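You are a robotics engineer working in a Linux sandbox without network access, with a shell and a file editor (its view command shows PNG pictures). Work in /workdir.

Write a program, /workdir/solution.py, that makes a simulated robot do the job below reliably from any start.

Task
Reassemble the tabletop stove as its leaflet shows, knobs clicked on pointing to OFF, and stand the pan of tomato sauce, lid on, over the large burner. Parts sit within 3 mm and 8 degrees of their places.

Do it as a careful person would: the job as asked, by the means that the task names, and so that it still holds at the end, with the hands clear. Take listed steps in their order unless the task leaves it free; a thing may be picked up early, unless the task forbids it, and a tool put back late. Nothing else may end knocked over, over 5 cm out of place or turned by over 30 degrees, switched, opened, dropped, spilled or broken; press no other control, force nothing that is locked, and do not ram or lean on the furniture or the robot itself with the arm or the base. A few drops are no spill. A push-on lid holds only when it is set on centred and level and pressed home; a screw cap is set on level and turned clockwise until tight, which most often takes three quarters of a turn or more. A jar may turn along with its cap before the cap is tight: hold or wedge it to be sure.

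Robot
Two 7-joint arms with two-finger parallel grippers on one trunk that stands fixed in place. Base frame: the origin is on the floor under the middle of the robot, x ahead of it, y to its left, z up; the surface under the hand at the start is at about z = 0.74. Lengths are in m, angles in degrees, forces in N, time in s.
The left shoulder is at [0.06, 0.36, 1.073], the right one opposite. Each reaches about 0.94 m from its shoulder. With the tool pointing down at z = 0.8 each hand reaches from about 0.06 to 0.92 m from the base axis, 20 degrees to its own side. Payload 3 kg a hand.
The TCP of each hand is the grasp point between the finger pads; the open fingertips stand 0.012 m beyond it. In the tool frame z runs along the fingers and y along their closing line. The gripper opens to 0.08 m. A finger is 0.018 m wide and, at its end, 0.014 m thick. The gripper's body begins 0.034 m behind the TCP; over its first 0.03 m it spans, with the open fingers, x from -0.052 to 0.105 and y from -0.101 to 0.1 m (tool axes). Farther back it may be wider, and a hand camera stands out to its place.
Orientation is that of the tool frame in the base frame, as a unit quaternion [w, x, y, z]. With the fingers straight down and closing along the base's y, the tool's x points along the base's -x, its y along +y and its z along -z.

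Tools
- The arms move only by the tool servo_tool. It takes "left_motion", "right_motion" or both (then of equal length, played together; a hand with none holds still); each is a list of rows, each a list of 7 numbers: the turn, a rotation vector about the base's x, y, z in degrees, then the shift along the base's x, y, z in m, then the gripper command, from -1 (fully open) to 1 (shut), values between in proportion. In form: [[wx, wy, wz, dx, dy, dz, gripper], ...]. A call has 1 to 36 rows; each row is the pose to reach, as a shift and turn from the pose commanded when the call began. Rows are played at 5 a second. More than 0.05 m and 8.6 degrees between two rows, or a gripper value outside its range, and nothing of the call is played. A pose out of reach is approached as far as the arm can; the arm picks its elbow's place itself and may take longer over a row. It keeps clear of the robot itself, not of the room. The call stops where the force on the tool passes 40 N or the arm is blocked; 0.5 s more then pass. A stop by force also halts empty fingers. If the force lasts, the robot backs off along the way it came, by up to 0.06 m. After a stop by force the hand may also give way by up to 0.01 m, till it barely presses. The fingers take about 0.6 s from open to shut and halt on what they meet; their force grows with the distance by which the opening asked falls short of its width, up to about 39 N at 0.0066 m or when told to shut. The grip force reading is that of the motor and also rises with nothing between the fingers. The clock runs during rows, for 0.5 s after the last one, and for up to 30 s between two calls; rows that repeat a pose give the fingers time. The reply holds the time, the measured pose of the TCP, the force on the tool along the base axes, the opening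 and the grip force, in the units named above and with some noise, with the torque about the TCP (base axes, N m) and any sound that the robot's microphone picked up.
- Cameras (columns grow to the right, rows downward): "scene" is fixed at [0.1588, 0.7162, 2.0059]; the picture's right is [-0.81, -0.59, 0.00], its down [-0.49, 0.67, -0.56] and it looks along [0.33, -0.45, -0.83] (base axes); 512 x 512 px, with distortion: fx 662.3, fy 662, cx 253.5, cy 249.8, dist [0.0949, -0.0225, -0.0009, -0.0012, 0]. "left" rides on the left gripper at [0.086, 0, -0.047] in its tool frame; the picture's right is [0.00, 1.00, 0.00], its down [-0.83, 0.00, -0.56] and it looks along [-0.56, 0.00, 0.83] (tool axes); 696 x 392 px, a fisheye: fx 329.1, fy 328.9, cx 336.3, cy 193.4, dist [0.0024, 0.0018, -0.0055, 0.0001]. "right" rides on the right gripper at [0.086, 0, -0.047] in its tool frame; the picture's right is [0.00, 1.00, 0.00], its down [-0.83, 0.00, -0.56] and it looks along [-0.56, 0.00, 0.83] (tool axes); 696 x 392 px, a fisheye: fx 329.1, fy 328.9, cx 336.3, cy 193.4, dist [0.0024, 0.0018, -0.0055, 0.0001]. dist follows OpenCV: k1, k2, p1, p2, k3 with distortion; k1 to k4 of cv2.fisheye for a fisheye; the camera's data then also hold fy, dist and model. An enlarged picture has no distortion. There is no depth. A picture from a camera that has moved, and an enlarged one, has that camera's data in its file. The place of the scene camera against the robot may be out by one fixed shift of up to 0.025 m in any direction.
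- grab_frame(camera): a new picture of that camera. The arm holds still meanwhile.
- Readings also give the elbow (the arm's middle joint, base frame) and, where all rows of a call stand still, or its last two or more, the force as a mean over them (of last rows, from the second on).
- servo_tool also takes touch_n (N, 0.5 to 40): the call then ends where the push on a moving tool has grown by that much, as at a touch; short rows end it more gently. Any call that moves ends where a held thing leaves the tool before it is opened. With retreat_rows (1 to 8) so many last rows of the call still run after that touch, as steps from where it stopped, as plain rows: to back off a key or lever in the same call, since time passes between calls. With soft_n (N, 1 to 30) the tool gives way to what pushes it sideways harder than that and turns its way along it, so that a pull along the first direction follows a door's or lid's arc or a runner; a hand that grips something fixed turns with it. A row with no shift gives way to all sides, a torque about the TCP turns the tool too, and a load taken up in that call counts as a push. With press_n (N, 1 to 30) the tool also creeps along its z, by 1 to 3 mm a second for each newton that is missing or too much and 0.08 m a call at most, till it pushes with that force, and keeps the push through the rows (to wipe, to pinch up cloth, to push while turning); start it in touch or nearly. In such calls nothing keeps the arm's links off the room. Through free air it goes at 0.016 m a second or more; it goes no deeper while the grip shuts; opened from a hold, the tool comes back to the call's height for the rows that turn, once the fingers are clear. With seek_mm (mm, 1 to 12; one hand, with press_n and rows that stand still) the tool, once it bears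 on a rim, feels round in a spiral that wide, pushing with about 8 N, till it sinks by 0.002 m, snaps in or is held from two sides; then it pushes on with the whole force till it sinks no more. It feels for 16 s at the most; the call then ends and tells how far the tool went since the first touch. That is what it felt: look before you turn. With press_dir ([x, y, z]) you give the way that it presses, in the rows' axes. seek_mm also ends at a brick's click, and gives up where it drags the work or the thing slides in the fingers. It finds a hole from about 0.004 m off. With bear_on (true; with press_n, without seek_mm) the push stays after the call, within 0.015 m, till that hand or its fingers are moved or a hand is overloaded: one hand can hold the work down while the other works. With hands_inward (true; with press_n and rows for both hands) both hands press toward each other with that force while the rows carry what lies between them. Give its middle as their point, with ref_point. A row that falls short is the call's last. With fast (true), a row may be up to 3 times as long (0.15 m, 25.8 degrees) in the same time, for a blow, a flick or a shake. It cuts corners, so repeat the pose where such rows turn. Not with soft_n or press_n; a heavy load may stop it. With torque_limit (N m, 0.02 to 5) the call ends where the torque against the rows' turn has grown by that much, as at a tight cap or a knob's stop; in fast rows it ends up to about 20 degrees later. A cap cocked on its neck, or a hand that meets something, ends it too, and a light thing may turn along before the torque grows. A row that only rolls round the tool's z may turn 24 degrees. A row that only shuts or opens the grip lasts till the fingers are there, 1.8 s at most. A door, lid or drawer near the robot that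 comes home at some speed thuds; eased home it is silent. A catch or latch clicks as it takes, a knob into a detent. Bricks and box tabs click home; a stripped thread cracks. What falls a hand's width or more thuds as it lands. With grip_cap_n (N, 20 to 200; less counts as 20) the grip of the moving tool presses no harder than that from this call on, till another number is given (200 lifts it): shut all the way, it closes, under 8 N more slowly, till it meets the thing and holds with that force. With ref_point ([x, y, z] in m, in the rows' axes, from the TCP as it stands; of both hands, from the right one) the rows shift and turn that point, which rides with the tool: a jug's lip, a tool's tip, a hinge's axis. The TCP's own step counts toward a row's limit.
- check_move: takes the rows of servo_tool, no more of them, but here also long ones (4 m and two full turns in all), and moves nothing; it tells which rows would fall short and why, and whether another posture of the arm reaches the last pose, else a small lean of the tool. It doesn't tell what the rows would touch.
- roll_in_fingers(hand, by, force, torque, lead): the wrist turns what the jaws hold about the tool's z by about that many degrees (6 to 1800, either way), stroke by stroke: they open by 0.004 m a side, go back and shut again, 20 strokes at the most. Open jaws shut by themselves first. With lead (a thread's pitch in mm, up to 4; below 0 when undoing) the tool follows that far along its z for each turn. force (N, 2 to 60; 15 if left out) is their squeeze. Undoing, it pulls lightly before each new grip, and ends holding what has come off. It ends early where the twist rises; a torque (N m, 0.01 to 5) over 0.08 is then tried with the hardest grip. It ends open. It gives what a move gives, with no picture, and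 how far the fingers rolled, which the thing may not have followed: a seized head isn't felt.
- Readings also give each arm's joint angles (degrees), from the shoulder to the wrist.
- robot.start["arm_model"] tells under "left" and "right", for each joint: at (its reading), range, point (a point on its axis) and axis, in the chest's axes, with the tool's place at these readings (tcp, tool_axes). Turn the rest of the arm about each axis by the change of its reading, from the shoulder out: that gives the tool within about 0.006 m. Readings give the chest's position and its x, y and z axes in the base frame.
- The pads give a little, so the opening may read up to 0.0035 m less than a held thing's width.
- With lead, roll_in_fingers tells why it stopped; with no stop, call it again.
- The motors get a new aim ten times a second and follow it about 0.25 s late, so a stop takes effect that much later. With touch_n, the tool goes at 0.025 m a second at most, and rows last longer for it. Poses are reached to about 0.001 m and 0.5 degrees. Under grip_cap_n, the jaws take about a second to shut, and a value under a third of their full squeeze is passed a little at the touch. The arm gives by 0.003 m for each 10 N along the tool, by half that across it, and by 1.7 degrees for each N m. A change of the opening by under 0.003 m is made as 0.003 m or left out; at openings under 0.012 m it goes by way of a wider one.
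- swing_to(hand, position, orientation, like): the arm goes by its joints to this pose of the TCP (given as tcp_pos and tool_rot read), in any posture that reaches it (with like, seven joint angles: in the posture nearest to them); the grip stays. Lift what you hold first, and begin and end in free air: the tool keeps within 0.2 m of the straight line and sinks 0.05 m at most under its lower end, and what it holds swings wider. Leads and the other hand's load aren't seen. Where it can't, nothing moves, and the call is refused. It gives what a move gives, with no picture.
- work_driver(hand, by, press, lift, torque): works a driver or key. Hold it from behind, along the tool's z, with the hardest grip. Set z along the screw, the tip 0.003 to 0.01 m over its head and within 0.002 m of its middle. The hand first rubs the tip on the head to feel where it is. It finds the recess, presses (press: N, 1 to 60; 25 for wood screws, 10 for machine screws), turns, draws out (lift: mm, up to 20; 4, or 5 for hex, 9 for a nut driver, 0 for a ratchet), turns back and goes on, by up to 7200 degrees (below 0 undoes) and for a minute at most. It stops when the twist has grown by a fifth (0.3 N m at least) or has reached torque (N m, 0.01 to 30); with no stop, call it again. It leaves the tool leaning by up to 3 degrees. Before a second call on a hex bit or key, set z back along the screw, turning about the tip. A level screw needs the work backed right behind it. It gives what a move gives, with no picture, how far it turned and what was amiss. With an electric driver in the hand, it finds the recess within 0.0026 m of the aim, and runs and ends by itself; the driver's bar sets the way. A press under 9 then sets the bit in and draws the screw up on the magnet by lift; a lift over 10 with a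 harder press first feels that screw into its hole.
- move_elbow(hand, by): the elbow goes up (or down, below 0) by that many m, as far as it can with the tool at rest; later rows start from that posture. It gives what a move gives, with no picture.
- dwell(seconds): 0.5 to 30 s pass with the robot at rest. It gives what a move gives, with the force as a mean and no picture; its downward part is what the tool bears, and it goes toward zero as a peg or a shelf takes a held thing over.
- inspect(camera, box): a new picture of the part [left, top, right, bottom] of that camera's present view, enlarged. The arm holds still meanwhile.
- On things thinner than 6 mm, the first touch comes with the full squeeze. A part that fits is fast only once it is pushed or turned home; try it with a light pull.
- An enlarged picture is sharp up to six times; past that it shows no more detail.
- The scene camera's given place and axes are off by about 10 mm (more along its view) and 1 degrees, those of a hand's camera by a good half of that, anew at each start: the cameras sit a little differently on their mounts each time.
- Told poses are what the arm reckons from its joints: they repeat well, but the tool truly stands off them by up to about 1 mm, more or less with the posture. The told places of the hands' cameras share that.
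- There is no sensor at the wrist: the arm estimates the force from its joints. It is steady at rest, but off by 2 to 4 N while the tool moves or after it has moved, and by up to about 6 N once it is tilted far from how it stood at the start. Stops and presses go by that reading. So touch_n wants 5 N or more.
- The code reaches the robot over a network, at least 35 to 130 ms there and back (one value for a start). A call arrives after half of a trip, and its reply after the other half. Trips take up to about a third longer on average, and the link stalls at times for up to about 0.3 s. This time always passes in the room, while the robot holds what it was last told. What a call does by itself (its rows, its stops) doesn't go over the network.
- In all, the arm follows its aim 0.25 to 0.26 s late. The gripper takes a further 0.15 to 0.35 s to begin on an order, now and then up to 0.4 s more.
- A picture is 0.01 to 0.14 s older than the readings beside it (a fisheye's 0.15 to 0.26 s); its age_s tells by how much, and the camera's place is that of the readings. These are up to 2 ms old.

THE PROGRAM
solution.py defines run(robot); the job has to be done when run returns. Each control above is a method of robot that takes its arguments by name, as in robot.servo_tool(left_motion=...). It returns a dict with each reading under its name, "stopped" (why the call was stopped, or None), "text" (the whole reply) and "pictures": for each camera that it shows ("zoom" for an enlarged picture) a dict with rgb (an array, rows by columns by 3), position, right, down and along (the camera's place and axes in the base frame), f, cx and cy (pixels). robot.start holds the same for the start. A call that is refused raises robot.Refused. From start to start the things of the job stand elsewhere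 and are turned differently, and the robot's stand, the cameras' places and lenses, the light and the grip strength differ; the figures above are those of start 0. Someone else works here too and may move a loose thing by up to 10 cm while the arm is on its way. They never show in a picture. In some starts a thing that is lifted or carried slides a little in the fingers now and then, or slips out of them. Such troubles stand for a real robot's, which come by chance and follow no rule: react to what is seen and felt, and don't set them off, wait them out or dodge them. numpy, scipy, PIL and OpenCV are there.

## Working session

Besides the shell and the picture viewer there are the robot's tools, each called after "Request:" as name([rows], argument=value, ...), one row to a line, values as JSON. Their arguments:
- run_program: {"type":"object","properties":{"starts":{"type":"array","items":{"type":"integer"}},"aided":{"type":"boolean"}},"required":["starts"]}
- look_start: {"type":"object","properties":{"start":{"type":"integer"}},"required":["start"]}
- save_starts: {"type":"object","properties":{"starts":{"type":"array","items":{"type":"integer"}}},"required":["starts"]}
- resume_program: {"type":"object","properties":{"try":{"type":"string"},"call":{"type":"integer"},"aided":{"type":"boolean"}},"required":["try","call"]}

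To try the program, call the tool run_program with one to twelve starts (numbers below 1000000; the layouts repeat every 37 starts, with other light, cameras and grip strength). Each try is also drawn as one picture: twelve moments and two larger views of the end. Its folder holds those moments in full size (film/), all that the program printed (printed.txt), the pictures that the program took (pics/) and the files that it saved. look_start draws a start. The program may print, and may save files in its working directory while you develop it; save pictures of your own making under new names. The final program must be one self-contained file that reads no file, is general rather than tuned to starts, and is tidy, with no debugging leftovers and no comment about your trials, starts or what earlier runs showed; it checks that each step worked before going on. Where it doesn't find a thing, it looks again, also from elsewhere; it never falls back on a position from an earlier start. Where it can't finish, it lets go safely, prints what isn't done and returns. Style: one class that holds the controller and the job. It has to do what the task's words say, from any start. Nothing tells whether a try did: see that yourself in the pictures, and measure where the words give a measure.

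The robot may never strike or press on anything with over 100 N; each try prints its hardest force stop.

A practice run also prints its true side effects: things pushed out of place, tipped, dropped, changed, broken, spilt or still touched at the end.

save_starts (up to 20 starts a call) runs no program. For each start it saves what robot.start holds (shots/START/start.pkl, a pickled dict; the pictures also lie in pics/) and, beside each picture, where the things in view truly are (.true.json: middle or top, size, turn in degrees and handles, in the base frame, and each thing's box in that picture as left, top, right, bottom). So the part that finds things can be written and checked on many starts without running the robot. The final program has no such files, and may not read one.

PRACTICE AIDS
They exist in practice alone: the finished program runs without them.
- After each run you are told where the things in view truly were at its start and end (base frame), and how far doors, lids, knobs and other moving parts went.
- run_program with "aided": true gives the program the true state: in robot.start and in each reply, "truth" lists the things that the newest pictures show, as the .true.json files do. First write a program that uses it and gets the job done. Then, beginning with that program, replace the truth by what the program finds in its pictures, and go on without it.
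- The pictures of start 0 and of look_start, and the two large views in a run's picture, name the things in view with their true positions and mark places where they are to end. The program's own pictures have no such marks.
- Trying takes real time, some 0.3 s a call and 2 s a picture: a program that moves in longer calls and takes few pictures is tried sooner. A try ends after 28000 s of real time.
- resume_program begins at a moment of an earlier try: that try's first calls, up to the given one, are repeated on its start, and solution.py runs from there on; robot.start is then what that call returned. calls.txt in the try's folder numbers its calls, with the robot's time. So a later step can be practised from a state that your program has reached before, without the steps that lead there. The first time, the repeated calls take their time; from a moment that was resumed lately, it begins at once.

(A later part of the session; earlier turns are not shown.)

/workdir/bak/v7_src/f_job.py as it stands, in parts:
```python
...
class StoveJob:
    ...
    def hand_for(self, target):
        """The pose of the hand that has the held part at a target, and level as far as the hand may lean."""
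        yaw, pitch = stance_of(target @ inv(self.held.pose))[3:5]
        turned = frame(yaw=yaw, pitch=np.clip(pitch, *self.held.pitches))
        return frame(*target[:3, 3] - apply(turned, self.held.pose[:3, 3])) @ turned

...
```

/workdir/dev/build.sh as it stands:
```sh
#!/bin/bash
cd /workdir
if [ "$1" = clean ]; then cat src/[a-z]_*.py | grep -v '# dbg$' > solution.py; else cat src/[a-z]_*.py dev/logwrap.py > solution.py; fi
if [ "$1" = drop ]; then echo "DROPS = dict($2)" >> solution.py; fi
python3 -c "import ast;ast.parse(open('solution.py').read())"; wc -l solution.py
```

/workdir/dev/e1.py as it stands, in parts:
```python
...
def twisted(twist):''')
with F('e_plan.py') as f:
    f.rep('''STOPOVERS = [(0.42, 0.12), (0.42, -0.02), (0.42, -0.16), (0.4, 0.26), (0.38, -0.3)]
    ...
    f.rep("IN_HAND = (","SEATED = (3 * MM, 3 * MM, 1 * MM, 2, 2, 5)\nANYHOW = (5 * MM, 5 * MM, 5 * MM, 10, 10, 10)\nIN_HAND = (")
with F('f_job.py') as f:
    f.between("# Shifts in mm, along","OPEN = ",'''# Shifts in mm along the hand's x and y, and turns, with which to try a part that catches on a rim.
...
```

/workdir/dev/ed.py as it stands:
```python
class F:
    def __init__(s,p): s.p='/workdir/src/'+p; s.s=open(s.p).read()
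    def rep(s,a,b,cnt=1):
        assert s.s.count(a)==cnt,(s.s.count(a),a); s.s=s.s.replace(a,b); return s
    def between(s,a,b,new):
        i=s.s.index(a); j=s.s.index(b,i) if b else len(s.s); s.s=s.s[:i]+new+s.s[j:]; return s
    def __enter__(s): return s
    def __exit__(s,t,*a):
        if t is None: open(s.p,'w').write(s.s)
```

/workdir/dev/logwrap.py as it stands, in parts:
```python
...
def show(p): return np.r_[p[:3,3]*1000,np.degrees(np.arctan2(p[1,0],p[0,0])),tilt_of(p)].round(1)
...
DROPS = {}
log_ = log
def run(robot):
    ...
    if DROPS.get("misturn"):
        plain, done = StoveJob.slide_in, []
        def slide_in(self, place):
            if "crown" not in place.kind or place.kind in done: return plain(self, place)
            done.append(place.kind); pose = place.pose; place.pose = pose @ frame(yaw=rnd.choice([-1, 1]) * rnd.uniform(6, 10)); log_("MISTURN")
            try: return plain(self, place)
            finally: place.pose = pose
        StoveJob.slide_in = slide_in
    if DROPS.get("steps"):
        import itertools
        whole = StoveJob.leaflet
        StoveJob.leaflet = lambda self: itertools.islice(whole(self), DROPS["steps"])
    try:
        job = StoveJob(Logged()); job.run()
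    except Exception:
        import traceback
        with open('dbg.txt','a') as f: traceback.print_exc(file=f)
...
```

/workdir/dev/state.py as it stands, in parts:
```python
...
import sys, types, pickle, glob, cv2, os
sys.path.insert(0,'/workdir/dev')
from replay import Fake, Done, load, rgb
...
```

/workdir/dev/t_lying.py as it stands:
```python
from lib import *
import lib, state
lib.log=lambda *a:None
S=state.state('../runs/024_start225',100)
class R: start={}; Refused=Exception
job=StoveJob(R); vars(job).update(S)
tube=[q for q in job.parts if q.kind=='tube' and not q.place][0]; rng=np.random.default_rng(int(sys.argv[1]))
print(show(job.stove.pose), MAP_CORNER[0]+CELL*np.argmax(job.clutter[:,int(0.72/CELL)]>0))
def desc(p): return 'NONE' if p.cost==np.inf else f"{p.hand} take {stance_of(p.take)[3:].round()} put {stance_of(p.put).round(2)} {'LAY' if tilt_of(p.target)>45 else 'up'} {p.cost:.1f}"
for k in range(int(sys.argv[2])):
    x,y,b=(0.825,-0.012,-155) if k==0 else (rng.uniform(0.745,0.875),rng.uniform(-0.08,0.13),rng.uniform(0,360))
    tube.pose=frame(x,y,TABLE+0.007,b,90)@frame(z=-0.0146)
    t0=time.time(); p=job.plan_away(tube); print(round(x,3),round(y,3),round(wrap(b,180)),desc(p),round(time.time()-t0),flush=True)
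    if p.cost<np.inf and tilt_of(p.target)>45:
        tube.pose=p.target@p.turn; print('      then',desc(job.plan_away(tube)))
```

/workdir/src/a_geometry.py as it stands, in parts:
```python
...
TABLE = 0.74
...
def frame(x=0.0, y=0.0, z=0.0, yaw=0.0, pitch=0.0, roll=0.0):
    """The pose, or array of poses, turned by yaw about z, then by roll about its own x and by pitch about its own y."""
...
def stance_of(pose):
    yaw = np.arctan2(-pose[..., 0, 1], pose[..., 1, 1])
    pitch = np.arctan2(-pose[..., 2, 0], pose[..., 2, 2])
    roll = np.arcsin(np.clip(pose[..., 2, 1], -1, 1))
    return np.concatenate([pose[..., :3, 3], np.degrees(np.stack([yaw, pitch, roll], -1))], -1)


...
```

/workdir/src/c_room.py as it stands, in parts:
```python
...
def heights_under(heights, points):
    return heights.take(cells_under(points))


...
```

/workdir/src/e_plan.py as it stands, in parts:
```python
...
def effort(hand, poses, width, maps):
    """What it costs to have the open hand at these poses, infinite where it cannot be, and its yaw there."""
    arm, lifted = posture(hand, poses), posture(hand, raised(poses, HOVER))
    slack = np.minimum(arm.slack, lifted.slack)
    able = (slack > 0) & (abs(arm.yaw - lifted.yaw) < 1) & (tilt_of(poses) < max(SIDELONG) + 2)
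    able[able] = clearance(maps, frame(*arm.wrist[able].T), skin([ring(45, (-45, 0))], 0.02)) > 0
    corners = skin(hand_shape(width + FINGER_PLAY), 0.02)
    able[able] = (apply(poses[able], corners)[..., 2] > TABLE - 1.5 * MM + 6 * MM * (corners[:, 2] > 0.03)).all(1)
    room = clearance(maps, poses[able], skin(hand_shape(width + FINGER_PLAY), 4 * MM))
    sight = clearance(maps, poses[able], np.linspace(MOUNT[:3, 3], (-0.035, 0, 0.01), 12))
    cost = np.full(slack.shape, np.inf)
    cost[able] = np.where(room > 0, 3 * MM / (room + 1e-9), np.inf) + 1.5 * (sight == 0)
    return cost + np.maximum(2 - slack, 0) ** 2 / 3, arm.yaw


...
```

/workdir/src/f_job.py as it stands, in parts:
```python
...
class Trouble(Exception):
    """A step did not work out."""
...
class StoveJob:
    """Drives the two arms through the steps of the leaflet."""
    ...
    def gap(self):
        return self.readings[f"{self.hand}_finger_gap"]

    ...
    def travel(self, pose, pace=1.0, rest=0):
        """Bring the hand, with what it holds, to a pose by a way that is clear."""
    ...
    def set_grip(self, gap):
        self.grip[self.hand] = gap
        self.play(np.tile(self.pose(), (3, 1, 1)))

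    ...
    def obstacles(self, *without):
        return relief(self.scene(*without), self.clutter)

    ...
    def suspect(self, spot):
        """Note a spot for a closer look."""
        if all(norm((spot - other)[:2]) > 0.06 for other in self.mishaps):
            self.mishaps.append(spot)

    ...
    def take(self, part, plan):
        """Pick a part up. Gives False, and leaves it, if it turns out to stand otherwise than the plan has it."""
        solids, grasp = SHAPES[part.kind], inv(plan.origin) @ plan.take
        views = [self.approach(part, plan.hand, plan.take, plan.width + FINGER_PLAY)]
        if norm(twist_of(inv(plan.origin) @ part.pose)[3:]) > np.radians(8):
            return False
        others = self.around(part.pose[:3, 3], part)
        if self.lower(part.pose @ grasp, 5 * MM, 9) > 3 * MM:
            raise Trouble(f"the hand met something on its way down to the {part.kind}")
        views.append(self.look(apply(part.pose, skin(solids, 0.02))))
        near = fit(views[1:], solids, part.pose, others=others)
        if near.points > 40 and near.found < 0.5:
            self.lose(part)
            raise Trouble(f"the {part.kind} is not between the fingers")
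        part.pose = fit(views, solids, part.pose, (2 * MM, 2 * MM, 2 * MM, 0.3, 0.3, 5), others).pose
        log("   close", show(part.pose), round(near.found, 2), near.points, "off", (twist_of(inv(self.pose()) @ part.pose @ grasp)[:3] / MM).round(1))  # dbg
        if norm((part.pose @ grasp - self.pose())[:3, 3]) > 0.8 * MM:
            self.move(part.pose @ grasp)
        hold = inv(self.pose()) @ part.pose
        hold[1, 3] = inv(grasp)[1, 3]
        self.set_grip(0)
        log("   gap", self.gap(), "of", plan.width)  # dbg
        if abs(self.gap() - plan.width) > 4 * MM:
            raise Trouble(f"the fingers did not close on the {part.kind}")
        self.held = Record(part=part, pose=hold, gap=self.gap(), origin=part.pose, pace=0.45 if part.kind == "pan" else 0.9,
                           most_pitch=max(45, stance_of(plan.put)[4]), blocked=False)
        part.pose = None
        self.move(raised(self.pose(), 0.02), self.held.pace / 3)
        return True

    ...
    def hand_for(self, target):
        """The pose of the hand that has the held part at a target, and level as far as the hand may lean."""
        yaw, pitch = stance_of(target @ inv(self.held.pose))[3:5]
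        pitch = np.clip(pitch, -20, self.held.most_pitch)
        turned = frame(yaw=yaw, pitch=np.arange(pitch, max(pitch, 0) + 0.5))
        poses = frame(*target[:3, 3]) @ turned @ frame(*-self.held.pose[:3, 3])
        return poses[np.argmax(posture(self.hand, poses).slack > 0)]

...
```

Request:
run_program(starts=[225,226,227,228,229,230], aided=true)

```text
start 225: the program ran to its end; ended at 844 s after 386 calls; force stops 0; side effects: none; picture: runs/025_start225/film.png
truly, at the start (base frame, m): tabletop stove middle [0.624, -0.117, 0.779], turned -86.0 degrees; mixer tube middle [0.815, 0.105, 0.755], turned -108.0 degrees; large burner crown middle [0.726, 0.343, 0.749], turned -70.0 degrees; large flame cap middle [0.819, -0.115, 0.745], turned -82.0 degrees; pan stand middle [0.575, 0.208, 0.766], turned -84.0 degrees; mixer tube middle [0.814, 0.04, 0.755], turned -88.0 degrees; medium burner crown middle [0.895, 0.299, 0.749], turned -108.0 degrees; medium flame cap middle [0.826, -0.199, 0.745], turned -98.0 degrees; pan stand middle [0.744, 0.227, 0.766], turned -90.0 degrees; mixer tube middle [0.806, -0.019, 0.755], turned -63.0 degrees; small burner crown middle [0.868, 0.415, 0.749], turned -40.0 degrees; small flame cap middle [0.782, -0.312, 0.745], turned -86.0 degrees; pan stand middle [0.58, 0.381, 0.766], turned -58.0 degrees; small sauce pan middle [0.825, -0.511, 0.762], turned -91.0 degrees; pan lid middle [0.673, -0.45, 0.759], turned -92.0 degrees; control knob middle [0.445, -0.356, 0.752], turned -43.0 degrees
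truly, at the end (base frame, m): tabletop stove middle [0.624, -0.117, 0.779], turned -86.0 degrees; mixer tube middle [0.652, -0.115, 0.809], turned -102.0 degrees; large burner crown middle [0.726, 0.343, 0.749], turned -70.0 degrees; large flame cap middle [0.819, -0.115, 0.745], turned -82.0 degrees; pan stand middle [0.575, 0.208, 0.766], turned -84.0 degrees; mixer tube middle [0.662, -0.259, 0.809], turned -76.0 degrees; medium burner crown middle [0.895, 0.299, 0.749], turned -108.0 degrees; medium flame cap middle [0.826, -0.199, 0.745], turned -98.0 degrees; pan stand middle [0.744, 0.227, 0.766], turned -90.0 degrees; mixer tube middle [0.499, 0.022, 0.755], turned 82.0 degrees; small burner crown middle [0.868, 0.415, 0.749], turned -40.0 degrees; small flame cap middle [0.782, -0.312, 0.745], turned -86.0 degrees; pan stand middle [0.58, 0.381, 0.766], turned -58.0 degrees; small sauce pan middle [0.825, -0.511, 0.762], turned -91.0 degrees; pan lid middle [0.673, -0.45, 0.759], turned -92.0 degrees; control knob middle [0.445, -0.356, 0.752], turned -43.0 degrees
Setback: the tube slipped out of the fingers.
Setback: the tube slipped out of the fingers.
Setback: the tube slipped out of the fingers.
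Setback: the tube slipped out of the fingers.
Setback: the tube slipped out of the fingers.
Setback: the tube slipped out of the fingers.
Setback: something has been moved.
Setback: the tube slipped out of the fingers.
Setback: the tube slipped out of the fingers.
Not done. Still to be fitted: tube, large crown, medium crown, small crown, large cap, medium cap, small cap, knob, knob, knob, stand, stand, stand, pan, lid.

start 226: the program ran to its end; ended at 303 s after 134 calls; force stops 0; side effects: none; picture: runs/025_start226/film.png
truly, at the start (base frame, m): tabletop stove middle [0.587, -0.103, 0.779], turned -97.0 degrees; mixer tube middle [0.751, -0.023, 0.755], turned -124.0 degrees; large burner crown middle [0.726, 0.343, 0.749], turned -70.0 degrees; large flame cap middle [0.818, -0.077, 0.745], turned -98.0 degrees; pan stand middle [0.556, 0.216, 0.766], turned -88.0 degrees; mixer tube middle [0.748, 0.105, 0.755], turned -114.0 degrees; medium burner crown middle [0.857, 0.343, 0.749], turned -111.0 degrees; medium flame cap middle [0.832, -0.192, 0.745], turned -87.0 degrees; pan stand middle [0.785, 0.207, 0.766], turned -87.0 degrees; mixer tube middle [0.778, 0.055, 0.755], turned -84.0 degrees; small burner crown middle [0.715, 0.446, 0.749], turned -34.0 degrees; small flame cap middle [0.801, -0.267, 0.745], turned -127.0 degrees; pan stand middle [0.583, 0.385, 0.766], turned -109.0 degrees; small sauce pan middle [0.884, -0.512, 0.762], turned -90.0 degrees; pan lid middle [0.68, -0.469, 0.759], turned -83.0 degrees; control knob middle [0.497, -0.381, 0.752], turned -65.0 degrees
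truly, at the end (base frame, m): tabletop stove middle [0.587, -0.103, 0.779], turned -97.0 degrees; mixer tube middle [0.598, -0.25, 0.809], turned -121.0 degrees; large burner crown middle [0.726, 0.343, 0.749], turned -70.0 degrees; large flame cap middle [0.818, -0.077, 0.745], turned -98.0 degrees; pan stand middle [0.556, 0.216, 0.766], turned -88.0 degrees; mixer tube middle [0.633, 0.037, 0.809], turned -119.0 degrees; medium burner crown middle [0.857, 0.343, 0.749], turned -111.0 degrees; medium flame cap middle [0.832, -0.192, 0.745], turned -87.0 degrees; pan stand middle [0.785, 0.207, 0.766], turned -87.0 degrees; mixer tube middle [0.615, -0.106, 0.809], turned -82.0 degrees; small burner crown middle [0.715, 0.446, 0.749], turned -34.0 degrees; small flame cap middle [0.801, -0.267, 0.745], turned -127.0 degrees; pan stand middle [0.583, 0.385, 0.766], turned -109.0 degrees; small sauce pan middle [0.884, -0.512, 0.762], turned -90.0 degrees; pan lid middle [0.68, -0.469, 0.759], turned -83.0 degrees; control knob middle [0.497, -0.381, 0.752], turned -65.0 degrees
Setback: the tube slipped out of the fingers.
Setback: the tube slipped out of the fingers.
Not done. Still to be fitted: large crown, medium crown, small crown, large cap, medium cap, small cap, knob, knob, knob, stand, stand, stand, pan, lid.

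start 227: the program ran to its end; ended at 282 s after 136 calls; force stops 0; side effects: none; picture: runs/025_start227/film.png
truly, at the start (base frame, m): tabletop stove middle [0.627, -0.101, 0.779], turned -93.0 degrees; mixer tube middle [0.768, 0.078, 0.755], turned -106.0 degrees; large burner crown middle [0.687, 0.384, 0.749], turned -69.0 degrees; large flame cap middle [0.803, -0.144, 0.745], turned -100.0 degrees; pan stand middle [0.571, 0.22, 0.766], turned -94.0 degrees; mixer tube middle [0.782, -0.049, 0.755], turned -115.0 degrees; medium burner crown middle [0.866, 0.25, 0.749], turned -151.0 degrees; medium flame cap middle [0.801, -0.239, 0.745], turned -74.0 degrees; pan stand middle [0.733, 0.217, 0.766], turned -91.0 degrees; mixer tube middle [0.835, -0.02, 0.755], turned -115.0 degrees; small burner crown middle [0.811, 0.449, 0.749], turned -24.0 degrees; small flame cap middle [0.792, -0.313, 0.745], turned -84.0 degrees; pan stand middle [0.542, 0.383, 0.766], turned -67.0 degrees; small sauce pan middle [0.877, -0.489, 0.762], turned -102.0 degrees; pan lid middle [0.684, -0.446, 0.759], turned -83.0 degrees; control knob middle [0.566, -0.37, 0.752], turned -60.0 degrees
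truly, at the end (base frame, m): tabletop stove middle [0.627, -0.101, 0.779], turned -93.0 degrees; mixer tube middle [0.655, -0.102, 0.809], turned -109.0 degrees; large burner crown middle [0.687, 0.384, 0.749], turned -69.0 degrees; large flame cap middle [0.803, -0.144, 0.745], turned -100.0 degrees; pan stand middle [0.571, 0.22, 0.766], turned -94.0 degrees; mixer tube middle [0.647, -0.248, 0.809], turned -118.0 degrees; medium burner crown middle [0.866, 0.25, 0.749], turned -151.0 degrees; medium flame cap middle [0.801, -0.239, 0.745], turned -74.0 degrees; pan stand middle [0.733, 0.217, 0.766], turned -91.0 degrees; mixer tube middle [0.663, 0.042, 0.809], turned -138.0 degrees; small burner crown middle [0.811, 0.449, 0.749], turned -24.0 degrees; small flame cap middle [0.792, -0.313, 0.745], turned -84.0 degrees; pan stand middle [0.542, 0.383, 0.766], turned -67.0 degrees; small sauce pan middle [0.877, -0.489, 0.762], turned -102.0 degrees; pan lid middle [0.684, -0.446, 0.759], turned -83.0 degrees; control knob middle [0.566, -0.37, 0.752], turned -60.0 degrees
Setback: the tube slipped out of the fingers.
Not done. Still to be fitted: large crown, medium crown, small crown, large cap, medium cap, small cap, knob, knob, knob, stand, stand, stand, pan, lid.

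start 228: the program ran to its end; ended at 946 s after 399 calls; force stops 0; side effects: none; picture: runs/025_start228/film.png
truly, at the start (base frame, m): tabletop stove middle [0.586, -0.106, 0.779], turned -96.0 degrees; mixer tube middle [0.689, 0.157, 0.755], turned -73.0 degrees; large burner crown middle [0.707, 0.289, 0.749], turned -86.0 degrees; large flame cap middle [0.799, -0.101, 0.745], turned -58.0 degrees; pan stand middle [0.568, 0.222, 0.766], turned -89.0 degrees; mixer tube middle [0.83, 0.062, 0.755], turned -58.0 degrees; medium burner crown middle [0.824, 0.341, 0.749], turned -115.0 degrees; medium flame cap middle [0.819, -0.243, 0.745], turned -91.0 degrees; pan stand middle [0.845, 0.205, 0.766], turned -99.0 degrees; mixer tube middle [0.813, 0.027, 0.755], turned -125.0 degrees; small burner crown middle [0.915, 0.371, 0.749], turned -38.0 degrees; small flame cap middle [0.802, -0.338, 0.745], turned -76.0 degrees; pan stand middle [0.547, 0.377, 0.766], turned -74.0 degrees; small sauce pan middle [0.857, -0.508, 0.762], turned -88.0 degrees; pan lid middle [0.679, -0.441, 0.759], turned -97.0 degrees; control knob middle [0.521, -0.382, 0.752], turned -52.0 degrees
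truly, at the end (base frame, m): tabletop stove middle [0.586, -0.106, 0.779], turned -96.0 degrees; mixer tube middle [0.592, 0.039, 0.818], turned -104.0 degrees; large burner crown middle [0.707, 0.289, 0.749], turned -86.0 degrees; large flame cap middle [0.799, -0.101, 0.745], turned -58.0 degrees; pan stand middle [0.568, 0.222, 0.766], turned -89.0 degrees; mixer tube middle [0.615, -0.109, 0.809], turned -55.0 degrees; medium burner crown middle [0.824, 0.341, 0.749], turned -115.0 degrees; medium flame cap middle [0.819, -0.243, 0.745], turned -91.0 degrees; pan stand middle [0.845, 0.205, 0.766], turned -99.0 degrees; mixer tube middle [0.599, -0.254, 0.809], turned -4.0 degrees; small burner crown middle [0.915, 0.371, 0.749], turned -38.0 degrees; small flame cap middle [0.802, -0.338, 0.745], turned -76.0 degrees; pan stand middle [0.547, 0.377, 0.766], turned -74.0 degrees; small sauce pan middle [0.857, -0.508, 0.762], turned -88.0 degrees; pan lid middle [0.679, -0.441, 0.759], turned -97.0 degrees; control knob middle [0.521, -0.382, 0.752], turned -52.0 degrees
Setback: the tube slipped out of the fingers.
Setback: the tube slipped out of the fingers.
Setback: the tube slipped out of the fingers.
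Setback: the tube slipped out of the fingers.
Setback: the tube slipped out of the fingers.
Setback: the tube slipped out of the fingers.
Setback: something has been moved.
Setback: the tube slipped out of the fingers.
Setback: the tube slipped out of the fingers.
Setback: the tube slipped out of the fingers.
Setback: the tube slipped out of the fingers.
Not done. Still to be fitted: tube, large crown, medium crown, small crown, large cap, medium cap, small cap, knob, knob, knob, stand, stand, stand, pan, lid.

start 229: the program ran to its end; ended at 374 s after 171 calls; force stops 0; side effects: none; picture: runs/025_start229/film.png
truly, at the start (base frame, m): tabletop stove middle [0.636, -0.102, 0.779], turned -96.0 degrees; mixer tube middle [0.791, 0.09, 0.755], turned -115.0 degrees; large burner crown middle [0.726, 0.336, 0.749], turned -78.0 degrees; large flame cap middle [0.813, -0.078, 0.745], turned -82.0 degrees; pan stand middle [0.574, 0.211, 0.766], turned -90.0 degrees; mixer tube middle [0.8, 0.016, 0.755], turned -72.0 degrees; medium burner crown middle [0.891, 0.28, 0.749], turned -102.0 degrees; medium flame cap middle [0.812, -0.201, 0.745], turned -93.0 degrees; pan stand middle [0.729, 0.216, 0.766], turned -95.0 degrees; mixer tube middle [0.786, -0.019, 0.755], turned -89.0 degrees; small burner crown middle [0.813, 0.374, 0.749], turned -28.0 degrees; small flame cap middle [0.818, -0.297, 0.745], turned -75.0 degrees; pan stand middle [0.544, 0.396, 0.766], turned -62.0 degrees; small sauce pan middle [0.85, -0.487, 0.762], turned -100.0 degrees; pan lid middle [0.677, -0.45, 0.759], turned -90.0 degrees; control knob middle [0.469, -0.361, 0.752], turned -71.0 degrees
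truly, at the end (base frame, m): tabletop stove middle [0.636, -0.102, 0.779], turned -96.0 degrees; mixer tube middle [0.678, 0.039, 0.809], turned -105.0 degrees; large burner crown middle [0.726, 0.336, 0.749], turned -78.0 degrees; large flame cap middle [0.813, -0.078, 0.745], turned -82.0 degrees; pan stand middle [0.574, 0.211, 0.766], turned -90.0 degrees; mixer tube middle [0.665, -0.104, 0.809], turned -68.0 degrees; medium burner crown middle [0.891, 0.28, 0.749], turned -102.0 degrees; medium flame cap middle [0.812, -0.201, 0.745], turned -93.0 degrees; pan stand middle [0.729, 0.216, 0.766], turned -95.0 degrees; mixer tube middle [0.651, -0.249, 0.809], turned -82.0 degrees; small burner crown middle [0.813, 0.374, 0.749], turned -28.0 degrees; small flame cap middle [0.818, -0.297, 0.745], turned -75.0 degrees; pan stand middle [0.544, 0.396, 0.766], turned -62.0 degrees; small sauce pan middle [0.85, -0.487, 0.762], turned -100.0 degrees; pan lid middle [0.677, -0.45, 0.759], turned -90.0 degrees; control knob middle [0.469, -0.361, 0.752], turned -71.0 degrees
Setback: the tube slipped out of the fingers.
Setback: the tube slipped out of the fingers.
Not done. Still to be fitted: large crown, medium crown, small crown, large cap, medium cap, small cap, knob, knob, knob, stand, stand, stand, pan, lid.

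start 230: the program ran to its end; ended at 377 s after 171 calls; force stops 0; side effects: none; picture: runs/025_start230/film.png
truly, at the start (base frame, m): tabletop stove middle [0.622, -0.126, 0.779], turned -89.0 degrees; mixer tube middle [0.758, 0.042, 0.755], turned -106.0 degrees; large burner crown middle [0.721, 0.34, 0.749], turned -67.0 degrees; large flame cap middle [0.825, -0.141, 0.745], turned -92.0 degrees; pan stand middle [0.548, 0.184, 0.766], turned -101.0 degrees; mixer tube middle [0.793, 0.032, 0.755], turned -94.0 degrees; medium burner crown middle [0.899, 0.215, 0.749], turned -89.0 degrees; medium flame cap middle [0.82, -0.223, 0.745], turned -104.0 degrees; pan stand middle [0.753, 0.193, 0.766], turned -78.0 degrees; mixer tube middle [0.818, -0.03, 0.755], turned -92.0 degrees; small burner crown middle [0.779, 0.449, 0.749], turned -4.0 degrees; small flame cap middle [0.79, -0.327, 0.745], turned -65.0 degrees; pan stand middle [0.58, 0.339, 0.766], turned -82.0 degrees; small sauce pan middle [0.851, -0.506, 0.762], turned -92.0 degrees; pan lid middle [0.684, -0.473, 0.759], turned -93.0 degrees; control knob middle [0.474, -0.398, 0.752], turned -39.0 degrees
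truly, at the end (base frame, m): tabletop stove middle [0.622, -0.126, 0.779], turned -89.0 degrees; mixer tube middle [0.649, 0.02, 0.809], turned -105.0 degrees; large burner crown middle [0.721, 0.34, 0.749], turned -67.0 degrees; large flame cap middle [0.825, -0.141, 0.745], turned -92.0 degrees; pan stand middle [0.548, 0.184, 0.766], turned -101.0 degrees; mixer tube middle [0.652, -0.271, 0.809], turned -94.0 degrees; medium burner crown middle [0.899, 0.215, 0.749], turned -89.0 degrees; medium flame cap middle [0.82, -0.223, 0.745], turned -104.0 degrees; pan stand middle [0.753, 0.193, 0.766], turned -78.0 degrees; mixer tube middle [0.651, -0.125, 0.809], turned -120.0 degrees; small burner crown middle [0.779, 0.449, 0.749], turned -4.0 degrees; small flame cap middle [0.79, -0.327, 0.745], turned -65.0 degrees; pan stand middle [0.58, 0.339, 0.766], turned -82.0 degrees; small sauce pan middle [0.851, -0.506, 0.762], turned -92.0 degrees; pan lid middle [0.684, -0.473, 0.759], turned -93.0 degrees; control knob middle [0.474, -0.398, 0.752], turned -39.0 degrees
Setback: the tube slipped out of the fingers.
Setback: the tube slipped out of the fingers.
Not done. Still to be fitted: large crown, medium crown, small crown, large cap, medium cap, small cap, knob, knob, knob, stand, stand, stand, pan, lid.
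```

```bash
cd /workdir && for d in runs/025*; do echo == $d; grep -E "TROUBLE|located|s tube|gone|Error" $d/dbg.txt | sed -E 's/ +/ /g' | cut -c1-150 | grep -v "place \(left\|right\)"; done; tail -12 runs/025_start228/dbg.txt
```

```text
== runs/025_start225
[49] TROUBLE the tube slipped out of the fingers
[58] located tube [ 697. 53.4 799.6 -161.5 86.5] 0.73
[58] 143s tube [ 697. 53.4 799.6 -161.5 86.5] -> away left [-161. -24. 0.] [ 0.519 0.068 0.815 -150. 70. 0. ] 10.2
[75] 186s tube [ 529.3 74. 790.1 -150. 0. ] -> away left [-150. -0. 0.] [ 0.42 0.02 0.766 -150. -0. 0. ] 0.5
[99] TROUBLE the tube slipped out of the fingers
[109] located tube [781.5 9.5 740. 162.6 0.7] 0.83
[117] TROUBLE the tube slipped out of the fingers
[126] located tube [ 664.8 -105.2 805.6 176.5 0.4] 0.78
[126] 297s tube [ 664.8 -105.2 805.6 176.5 0.4] -> away right [-33. -0. 0.] [ 0.42 -0.06 0.766 -30. -0. 0. ] 0.6
[153] TROUBLE the tube slipped out of the fingers
[165] located tube [ 552.1 -167.9 790.1 -150.7 0.5] 0.84
[165] 387s tube [ 552.1 -167.9 790.1 -150.7 0.5] -> away left [-31. 4. 0.] [ 0.42 -0.2 0.767 -30. 4. 0. ] 0.5
[228] TROUBLE the tube slipped out of the fingers
[237] located tube [701.3 12.1 790.6 159. 0.5] 0.83
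[237] 522s tube [701.3 12.1 790.6 159. 0.5] -> away left [159. 1. 0.] [ 0.42 0. 0.766 160. -0. 0. ] 0.6
[264] TROUBLE the tube slipped out of the fingers
[273] located tube [ 482.5 -108.8 745.6 -136.3 88.9] 0.8
[273] 602s tube [ 482.5 -108.8 746.9 -136.3 88.9] -> away left [-136. 39. 10.] [ 0.69 0.097 0.807 -80. -50. 0. ] 12.4
[290] 644s tube [692.8 85.8 789.7 -90. 0. ] -> away left [10. -0. 0.] [ 0.42 0.04 0.766 10. -0. 0. ] 0.6
[292] gone tube 81 0.22
[292] TROUBLE something has been moved
[301] located tube [693.4 80.4 796.3 -84.7 89.3] 0.79
[301] 667s tube [693.4 80.4 796.3 -84.7 89.3] -> away left [-85. -21. 0.] [ 0.519 0.069 0.814 -150. 70. 0. ] 11.6
[317] 704s tube [ 529.3 73.8 789.8 -150. 0. ] -> away left [10. -0. 0.] [ 0.42 0.02 0.766 10. -0. 0. ] 0.5
[344] TROUBLE the tube slipped out of the fingers
[353] located tube [565.2 27.1 789.9 108. 0.9] 0.73
[353] 770s tube [565.2 27.1 789.9 108. 0.9] -> away right [-152. -0. 1.] [ 0.42 0.02 0.766 -150. -0. 0. ] 0.6
[381] TROUBLE the tube slipped out of the fingers
== runs/025_start226
[48] TROUBLE the tube slipped out of the fingers
[57] located tube [ 749.8 27.3 739.9 -178.2 0.9] 0.87
[65] TROUBLE the tube slipped out of the fingers
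[74] located tube [732.1 86.4 740.2 14.8 0.4] 0.86
== runs/025_start227
[68] TROUBLE the tube slipped out of the fingers
[77] located tube [ 661.9 -225.1 793.7 0.7 0.3] 0.84
[77] 178s tube [ 661.9 -225.1 793.7 0.7 0.3] -> away right [31. 12. 0.] [ 0.42 0. 0.768 30. 12. 0. ] 1.0
== runs/025_start228
[47] TROUBLE the tube slipped out of the fingers
[56] located tube [ 689.3 157.2 740.4 -115.2 0.2] 0.91
[66] TROUBLE the tube slipped out of the fingers
[75] located tube [673.4 118.5 740.3 105.3 0.7] 0.85
[84] TROUBLE the tube slipped out of the fingers
[94] located tube [787.8 -5.3 740.5 174.2 0.5] 0.88
[100] TROUBLE the tube slipped out of the fingers
[110] located tube [788.1 -4.4 740.3 133.7 0.3] 0.9
[119] TROUBLE the tube slipped out of the fingers
[130] located tube [ 660.7 -171.2 790.5 -75.8 0.6] 0.78
[130] 355s tube [ 660.7 -171.2 790.5 -75.8 0.6] -> away right [-6. 0. 1.] [ 0.42 -0.2 0.766 -10. -0. 0. ] 0.6
[155] TROUBLE the tube slipped out of the fingers
[164] located tube [ 421.9 -207.4 746.1 174.2 89.8] 0.77
[164] 423s tube [ 421.9 -207.4 746.9 174.2 89.8] -> away left [ -6. -26. 10.] [ 0.531 0.108 0.815 60. 64. 0. ] 10.1
[182] 478s tube [ 525.2 98.4 790.1 -110. 0. ] -> away right [20. 4. 0.] [ 0.42 0.16 0.767 20. 4. 0. ] 0.5
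[186] gone tube 81 0.18
[186] TROUBLE something has been moved
[195] located tube [528.6 105.2 790.5 -98.8 0.8] 0.78
[195] 505s tube [528.6 105.2 790.5 -98.8 0.8] -> away right [21. 4. 1.] [ 0.42 0.16 0.767 20. 4. 0. ] 0.5
[219] TROUBLE the tube slipped out of the fingers
[228] located tube [462.8 28.5 746.5 93.7 89.9] 0.77
[228] 576s tube [462.8 28.5 746.9 93.7 89.9] -> away left [ 4. -2. 0.] [ 0.405 0.14 0.759 -0. 28. -0. ] 12.1
[244] 621s tube [400.8 154.5 747. 0. 90. ] -> away right [-90. -26. 10.] [ 0.515 0.1 0.815 170. 64. 0. ] 10.1
[264] 667s tube [525.1 98.1 790.1 30. 0. ] -> away left [-10. -0. 0.] [ 0.42 0.04 0.766 -10. -0. 0. ] 0.5
[327] 781s tube [673.4 118.5 740. 105.3 0. ] -> stopover left [85. 30. 0.] [ 0.426 0.189 0.772 53.983 30. 0. ] 5.6
[338] TROUBLE the tube slipped out of the fingers
[347] located tube [491.5 162. 740.4 38.8 0.1] 0.91
[358] TROUBLE the tube slipped out of the fingers
[368] located tube [563.6 95.5 790.4 138.7 0.7] 0.8
[368] 871s tube [563.6 95.5 790.4 138.7 0.7] -> away left [159. 1. 0.] [ 0.42 0.04 0.766 160. -0. 0. ] 0.5
[395] TROUBLE the tube slipped out of the fingers
== runs/025_start229
[48] TROUBLE the tube slipped out of the fingers
[57] located tube [733.4 2.9 790.2 26.7 0.3] 0.84
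[57] 146s tube [733.4 2.9 790.2 26.7 0.3] -> away left [157. -0. 0.] [ 0.42 0. 0.766 160. -0. 0. ] 0.7
[104] TROUBLE the tube slipped out of the fingers
[113] located tube [685.7 30.8 806.1 149.4 0.4] 0.82
[113] 268s tube [685.7 30.8 806.1 149.4 0.4] -> away right [-51. -0. 0.] [ 0.42 -0.08 0.766 -50. -0. 0. ] 0.6
== runs/025_start230
[68] TROUBLE the tube slipped out of the fingers
[77] located tube [716.4 -53.3 789.9 114.9 0.4] 0.92
[77] 173s tube [716.4 -53.3 789.9 114.9 0.4] -> away left [165. 0. 0.] [ 0.42 -0.02 0.766 160. -0. 0. ] 0.7
[105] TROUBLE the tube slipped out of the fingers
[114] located tube [ 567.7 -178.7 789.9 -80.3 0.6] 0.76
[114] 260s tube [ 567.7 -178.7 789.9 -80.3 0.6] -> away left [20. 4. 1.] [ 0.42 -0.2 0.767 20. 4. 0. ] 0.5
[374]    close [563.8  95.3 790.2 139.1   0.6] 0.91 81 off [-0.4  0.7  0.3]
[376]    gap 0.0132 of 0.014
[380]    hold [-0.6 -0.1 -0. ] [-0.4 -0.4 -0. ] 0.92 53
[382]    short -0.1 off [ 0.3 -0.2] push 4.7
[385] 917s tube [420.3  39.6 740.  140.    0. ] -> place left [10. -0.  0.] [ 0.629  0.036  0.82  13.983 -0.019 -0.014] 1.2
[388]    above [420.9  38.9 739.3 140.    0. ] 0.88 81 
[389]    short 0.2 off [ 0.1 -0.1] push 2.6
[390]    close [420.   39.3 740.4 140.    0. ] 0.92 81 off [-0.9  0.6  0.9]
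[392]    gap 0.0132 of 0.014
[395]    ! INJECTED the held thing left the tool None
[395] TROUBLE the tube slipped out of the fingers
[399] peak MB 455 cpu 237
```

```bash
cd /workdir && awk -F'[][]' '$2>=273 && $2<=292' runs/025_start225/dbg.txt | cut -c1-150; awk -F'[][]' '$2>=164 && $2<=186' runs/025_start228/dbg.txt | cut -c1-150;  awk -F'[][]' '$2>=228 && $2<=266' runs/025_start228/dbg.txt | cut -c1-150; cat dev/trace.py; python3 dev/trace.py runs/025_start225 276 291 | cut -c1-220
```

```text
[273] located tube [ 482.5 -108.8  745.6 -136.3   88.9] 0.8
[273]    still tube True [ 0.5  0.1 -0. ] 0.8 0.78 184
[273]    still tube False [ 0.   0.2 -0.8] 0.7 0.8 190
[273] clear tube [ 482.5 -108.8  746.9 -136.3   88.9] 12.4
[273] 602s tube [ 482.5 -108.8  746.9 -136.3   88.9] -> away left [-136.   39.   10.] [  0.69    0.097   0.807 -80.    -50.      0.   ] 12.4
[276]    above [ 482.8 -108.2  746.8 -136.8   88.9] 0.78 82 
[277]    short 0.3 off [ 0.4 -0.7] push 1.5
[278]    close [ 482.6 -108.2  746.5 -135.7   88.8] 0.77 81 off [ 0.3 -0.6 -0.5]
[280]    gap 0.0128 of 0.014
[285]    hold [-0.3 -0.  -0.3] [ 0.1 -1.4 -0.8] 0.84 53
[287]    ! the force on the tool changed by as much as w None
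[287]    short 0.1 off [0.7 0.3] push -0.2
[290] clear tube [692.8  85.8 789.7 -90.    0. ] 0.6
[290] 644s tube [692.8  85.8 789.7 -90.    0. ] -> away left [10. -0.  0.] [ 0.42   0.04   0.766 10.    -0.     0.   ] 0.6
[292]    gone tube 81 0.22
[292] TROUBLE something has been moved
[164] located tube [ 421.9 -207.4  746.1  174.2   89.8] 0.77
[164]    still tube False [ 0.  -0.  -0.6] 0.5 0.74 245
[164] clear tube [ 421.9 -207.4  746.9  174.2   89.8] 10.1
[164] 423s tube [ 421.9 -207.4  746.9  174.2   89.8] -> away left [ -6. -26.  10.] [ 0.531  0.108  0.815 60.    64.     0.   ] 10.1
[168]    above [ 423.6 -208.8  746.1  174.4   89.8] 0.88 81 
[169]    ! the force on the tool changed by as much as w None
[169]    short 2.4 off [ 0.5 -0.4] push 1.3
[170]    close [ 422.6 -208.3  746.9  174.8   89.9] 0.93 87 off [-2.2  0.4 -0.9]
[172]    gap 0.0127 of 0.014
[177]    hold [ 2.9 -0.1 -2.1] [-0.2 12.1  0.8] 0.81 81
[179]    ! the force on the tool changed by as much as w None
[179]    short 1.0 off [-0.6  0.2] push 3.5
[182] clear tube [ 525.2   98.4  790.1 -110.     0. ] 0.5
[182] 478s tube [ 525.2   98.4  790.1 -110.     0. ] -> away right [20.  4.  0.] [ 0.42   0.16   0.767 20.     4.     0.   ] 0.5
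[186]    gone tube 81 0.18
[186] TROUBLE something has been moved
[228] located tube [462.8  28.5 746.5  93.7  89.9] 0.77
[228]    still tube False [ 0.  -0.  -0.4] 0.2 0.78 244
[228] clear tube [462.8  28.5 746.9  93.7  89.9] 12.1
[228] 576s tube [462.8  28.5 746.9  93.7  89.9] -> away left [ 4. -2.  0.] [ 0.405  0.14   0.759 -0.    28.    -0.   ] 12.1
[231]    above [461.6  56.9 746.9 -86.4  90.1] 0.91 52 
[232]    short 0.2 off [-0.3  0.6] push -0.4
[233]    close [461.6  57.2 746.6 -86.6  90.1] 0.91 50 off [ 0.1 -0.4 -0.5]
[234]    gap 0.0298 of 0.0292
[239]    hold [ 0.3 -0.  -1.5] [-0.2 -0.6  0.4] 0.9 36
[241]    short -0.1 off [ 1.  -0.1] push 3.6
[244] clear tube [400.8 154.5 747.    0.   90. ] 10.1
[244] 621s tube [400.8 154.5 747.    0.   90. ] -> away right [-90. -26.  10.] [  0.515   0.1     0.815 170.     64.      0.   ] 10.1
[249]    above [ 401.1  124.7  745.8 -179.9   90. ] 0.82 81 
[250]    ! the force on the tool changed by as much as w None
[250]    short 3.0 off [-0.3  0.1] push 1.2
[251]    close [ 401.2  125.6  746.5 -179.7   90. ] 0.85 87 off [-1.7 -0.1 -1.7]
[253]    gap 0.013 of 0.014
[259]    hold [ 2.9 -0.1 -2. ] [-0.2 13.   0.6] 0.8 86
[261]    ! the force on the tool changed by as much as w None
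[261]    short 1.5 off [-0.6 -0. ] push 2.4
[264] clear tube [525.1  98.1 790.1  30.    0. ] 0.5
[264] 667s tube [525.1  98.1 790.1  30.    0. ] -> away left [-10.  -0.   0.] [  0.42    0.04    0.766 -10.     -0.      0.   ] 0.5
import pickle,sys,numpy as np
st,log=pickle.load(open(sys.argv[1]+'/log.pkl','rb')); a,b=int(sys.argv[2]),int(sys.argv[3]); name=sys.argv[4] if len(sys.argv)>4 else '@'
for i in range(a,b+1):
    n,kw,r=log[i-1]; h=[k[:-7] for k in kw if k.endswith('_motion')]
    if h:
        h=h[0]; print(i,r['time_s'],h[0],len(kw[h+'_motion']),np.round(np.array(kw[h+'_motion'][-1][3:6])*1000).astype(int).tolist(),r[h+'_tcp_pos'],'gap',r[h+'_finger_gap'],r[h+'_grip_force'],'Fz',r[h+'_contact_force'][2],(r['stopped'] or '')[:60],r.get('heard',''))
    else: print(i,n,[(t['centre'],t['yaw'],t['tilt']) for t in r.get('truth',[]) if name in t['name']])
276 grab_frame []
277 627.0 l 16 [9, -8, -69] [0.4692, -0.1191, 0.7594] gap 0.0224 0.2 Fz 3.2  
278 inspect []
279 627.9 l 1 [0, 0, -1] [0.4694, -0.1187, 0.7594] gap 0.022 0.0 Fz 3.9  
280 629.5 l 3 [0, 0, 0] [0.4686, -0.1183, 0.7591] gap 0.0128 25.8 Fz 2.9  
281 630.6 l 2 [0, 0, 20] [0.4686, -0.1178, 0.7777] gap 0.0128 25.8 Fz -2.1  
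282 631.9 l 3 [0, 0, 78] [0.469, -0.1179, 0.8554] gap 0.0128 26.3 Fz -0.8  
283 635.9 l 17 [223, 206, 0] [0.692, 0.0876, 0.8566] gap 0.0128 26.1 Fz -1.1  
284 637.0 l 3 [0, 0, -27] [0.6913, 0.0884, 0.8281] gap 0.0128 26.3 Fz -1.0  
285 inspect []
286 638.0 l 1 [0, 0, -4] [0.6913, 0.0873, 0.8254] gap 0.0128 25.8 Fz -0.2  
287 640.5 l 10 [0, 1, -12] [0.6922, 0.0884, 0.8145] gap 0.0128 25.6 Fz -0.4 stopped in row 10 (left hand): the force on the tool changed 
288 641.9 l 3 [0, 0, 0] [0.6922, 0.0885, 0.8145] gap 0.0208 0.0 Fz -0.7  
289 643.1 l 3 [0, 0, 20] [0.692, 0.0887, 0.8338] gap 0.0208 0.1 Fz -1.8  
290 644.4 l 4 [0, 0, 50] [0.6919, 0.0886, 0.8838] gap 0.0208 0.0 Fz 0.3  
291 652.3 l 19 [1, -3, 2] [0.693, 0.0855, 0.8867] gap 0.0208 0.1 Fz 0.0  
```

```bash
cd /workdir && cat > /tmp/e.py <<'EOF'
import sys; sys.path.insert(0,'/workdir/dev')
from ed import F
with F('e_plan.py') as f:
    f.rep('''    return cost + np.maximum(2 - slack, 0) ** 2 / 3, arm.yaw''','''    return cost + np.maximum(2 - slack, 0) ** 2 / 3 + abs(stance_of(poses)[..., 5]) / 6, arm.yaw''')
with F('f_job.py') as f:
    f.rep('''        self.held = Record(part=part, pose=hold, gap=self.gap(), origin=part.pose, pace=0.45 if part.kind == "pan" else 0.9,
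                           most_pitch=max(45, stance_of(plan.put)[4]), blocked=False)''','''        pitch = stance_of(plan.put)[4]
        self.held = Record(part=part, pose=hold, gap=self.gap(), origin=part.pose, pace=0.45 if part.kind == "pan" else 0.9,
                           pitches=(min(pitch - 4, -20), max(pitch + 4, 45)), blocked=False)''')
    f.rep('''np.clip(pitch, -20, self.held.most_pitch)''','''np.clip(pitch, *self.held.pitches)''')
EOF
python3 /tmp/e.py && cd dev && sed -i 's/x,y,b=.*/x,y,b=(rng.uniform(0.745,0.875),rng.uniform(-0.08,0.13),rng.uniform(0,360)) if sys.argv[1]=="1" else (rng.uniform(0.4,0.52),rng.uniform(-0.35,0.15),rng.uniform(0,360))/' t_lying.py && (timeout 280 python3 t_lying.py 1 16 > /tmp/a.txt &  timeout 280 python3 t_lying.py 2 16 > /tmp/b.txt; wait); cat /tmp/a.txt /tmp/b.txt | sed -E 's/ +/ /g'
```

```text
[ 624.41 -116.49 790.24 4.1 0.02] 0.8799999999999999
0.812 0.12 52 left take [-128. 40. -0.] put [ 0.69 0.1 0.81 -80. -50. 0. ] up 12.7 2
0.868 -0.015 -28 NONE 4
0.853 0.006 18 left take [-162. 40. 10.] put [ 0.69 0.1 0.81 -80. -50. 0. ] up 14.9 2
0.749 0.078 14 left take [-166. -0. -0.] put [ 0.42 0.16 0.75 -90. -0. 0. ] LAY 10.8 4
 then right take [90. 40. -0.] put [ 0.56 -0.33 0.81 90. -50. 0. ] up 11.2
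0.788 0.086 -71 left take [-161. 10. -0.] put [ 0.42 0.16 0.75 180. 0. 0. ] LAY 9.7 4
 then right take [90. 40. 0.] put [ 0.56 -0.33 0.81 90. -50. 0. ] up 11.2
0.804 -0.052 -35 right take [55. -4. 0.] put [ 0.42 -0.04 0.76 -0. 16. 0. ] LAY 14.1 4
 then left take [ 90. -26. -10.] put [ 0.55 -0.32 0.82 170. 64. 0. ] up 12.2
0.771 -0.025 -90 right take [-180. 2. -0.] put [ 0.42 -0.02 0.76 180. 2. -0. ] LAY 9.4 4
 then left take [ 90. -26. -10.] put [ 0.52 0.07 0.82 -150. 64. 0. ] up 12.2
0.781 0.022 -7 left take [173. 4. -0.] put [ 0.42 -0.22 0.75 -90. 4. 0. ] LAY 11.4 4
 then left take [ 90. -20. 0.] put [ 0.55 -0.31 0.81 160. 70. 0. ] up 12.1
0.87 0.072 15 NONE 4
0.781 -0.046 -11 right take [169. -0. 0.] put [ 0.42 0.34 0.75 90. -0. 0. ] LAY 11.0 5
 then right take [ 90. -20. 0.] put [ 0.52 0.08 0.81 110. 70. 0. ] up 10.8
0.812 -0.056 44 NONE 4
0.846 0.049 -30 left take [-30. -20. -10.] put [ 0.7 0.1 0.81 60. 70. 0. ] up 12.6 2
0.75 0.031 -15 left take [165. 0. 10.] put [ 0.42 0.14 0.76 -90. -0. 0. ] LAY 13.1 5
 then right take [90. 40. 0.] put [ 0.56 -0.33 0.81 90. -50. 0. ] up 11.0
0.753 0.055 -53 left take [-143. -15. 0.] put [ 0.42 -0.2 0.76 180. 45. -0. ] LAY 11.5 5
 then left take [ 90. -23. -10.] put [ 0.55 -0.32 0.82 160. 67. 0. ] up 12.1
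0.822 -0.025 -58 right take [-148. 18. -0.] put [ 0.42 0.22 0.75 180. 38. -0. ] LAY 9.7 5
 then left take [-90. 40. -0.] put [ 0.69 0.1 0.81 -80. -50. 0. ] up 10.9
0.811 0.027 -89 left take [-179. 18. -0.] put [ 0.42 -0.22 0.75 180. 38. -0. ] LAY 9.5 5
 then left take [ 90. -20. 0.] put [ 0.55 -0.31 0.81 160. 70. 0. ] up 12.1
[ 624.41 -116.49 790.24 4.1 0.02] 0.8799999999999999
0.431 -0.201 -67 left take [113. -23. -10.] put [ 0.55 -0.32 0.82 160. 67. 0. ] up 12.0 3
0.411 -0.05 82 left take [-98. 40. -0.] put [ 0.69 0.1 0.81 -80. -50. 0. ] up 11.4 2
0.423 -0.322 -81 right take [99. 40. -0.] put [ 0.56 -0.33 0.81 100. -50. 0. ] up 10.9 2
0.479 -0.069 54 left take [-126. 20. 10.] put [ 0.4 -0.18 0.76 -90. 20. 0. ] LAY 12.5 4
 then right take [90. 40. 0.] put [ 0.56 -0.33 0.81 90. -50. 0. ] up 10.8
0.452 -0.015 -28 right take [152. 40. -0.] put [ 0.56 -0.33 0.81 100. -50. 0. ] up 11.1 2
0.476 0.134 66 left take [ 66. 40. -10.] put [ 0.69 0.1 0.81 -70. -50. 0. ] up 15.6 2
0.447 -0.256 -55 right take [125. -20. -10.] put [ 0.52 0.08 0.81 120. 70. 0. ] up 13.3 3
0.461 0.096 -81 right take [-81. -26. 10.] put [ 0.52 0.08 0.82 170. 64. 0. ] up 12.9 2
0.438 0.112 -10 right take [-10. -23. 0.] put [ 0.56 -0.33 0.82 -50. 67. 0. ] up 11.2 2
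0.483 -0.296 38 left take [ 38. -20. 0.] put [ 0.7 0.1 0.81 60. 70. 0. ] up 11.4 2
0.424 0.092 65 right take [-115. -26. 10.] put [ 0.52 0.08 0.82 170. 64. 0. ] up 12.2 3
0.502 -0.028 -34 NONE 4
0.462 -0.053 -50 left take [-140. 46. -0.] put [ 0.41 -0.16 0.75 180. 46. -0. ] LAY 9.8 6
 then left take [ 90. -26. -10.] put [ 0.55 -0.32 0.82 170. 64. 0. ] up 12.0
0.453 0.096 41 left take [-139. 40. -0.] put [ 0.69 0.1 0.81 -80. -50. 0. ] up 12.3 3
0.5 -0.101 69 NONE 5
0.441 -0.089 78 right take [-102. -20. 10.] put [ 0.52 0.08 0.81 170. 70. 0. ] up 12.6 3
```

```bash
cd /workdir && python3 - <<'EOF'
p='dev/logwrap.py'; s=open(p).read()
s=s.replace('''    if DROPS.get("steps"):''','''    if DROPS.get("topple"):
        plain_put, toppled = StoveJob.put, []
        def put(self, place):
            if place.kind.split()[-1] != DROPS["topple"] or any(p is place for p in toppled): return plain_put(self, place)
            toppled.append(place); maps = self.obstacles()
            for _ in range(300):
                x, y = rnd.uniform(0.45, 0.85), rnd.uniform(-0.3, 0.13)
                pose = frame(x, y, max(heights_under(maps[-1], np.array([x, y])), TABLE) + 0.06, rnd.uniform(-180, 180), 42)
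                if effort(self.hand, pose[None], 0.03, maps)[0][0] < 2: break
            self.travel(pose, rest=2); self.held = None; self.set_grip(self.gap() + 0.02); self.suspect(self.pose()[:3, 3]); log_("TOPPLE", show(pose))
            raise Trouble("toppled")
        StoveJob.put = put
    if DROPS.get("steps"):''')
open(p,'w').write(s)
EOF
dev/build.sh drop "topple='tube',steps=1"
```

```text
1811 solution.py
```

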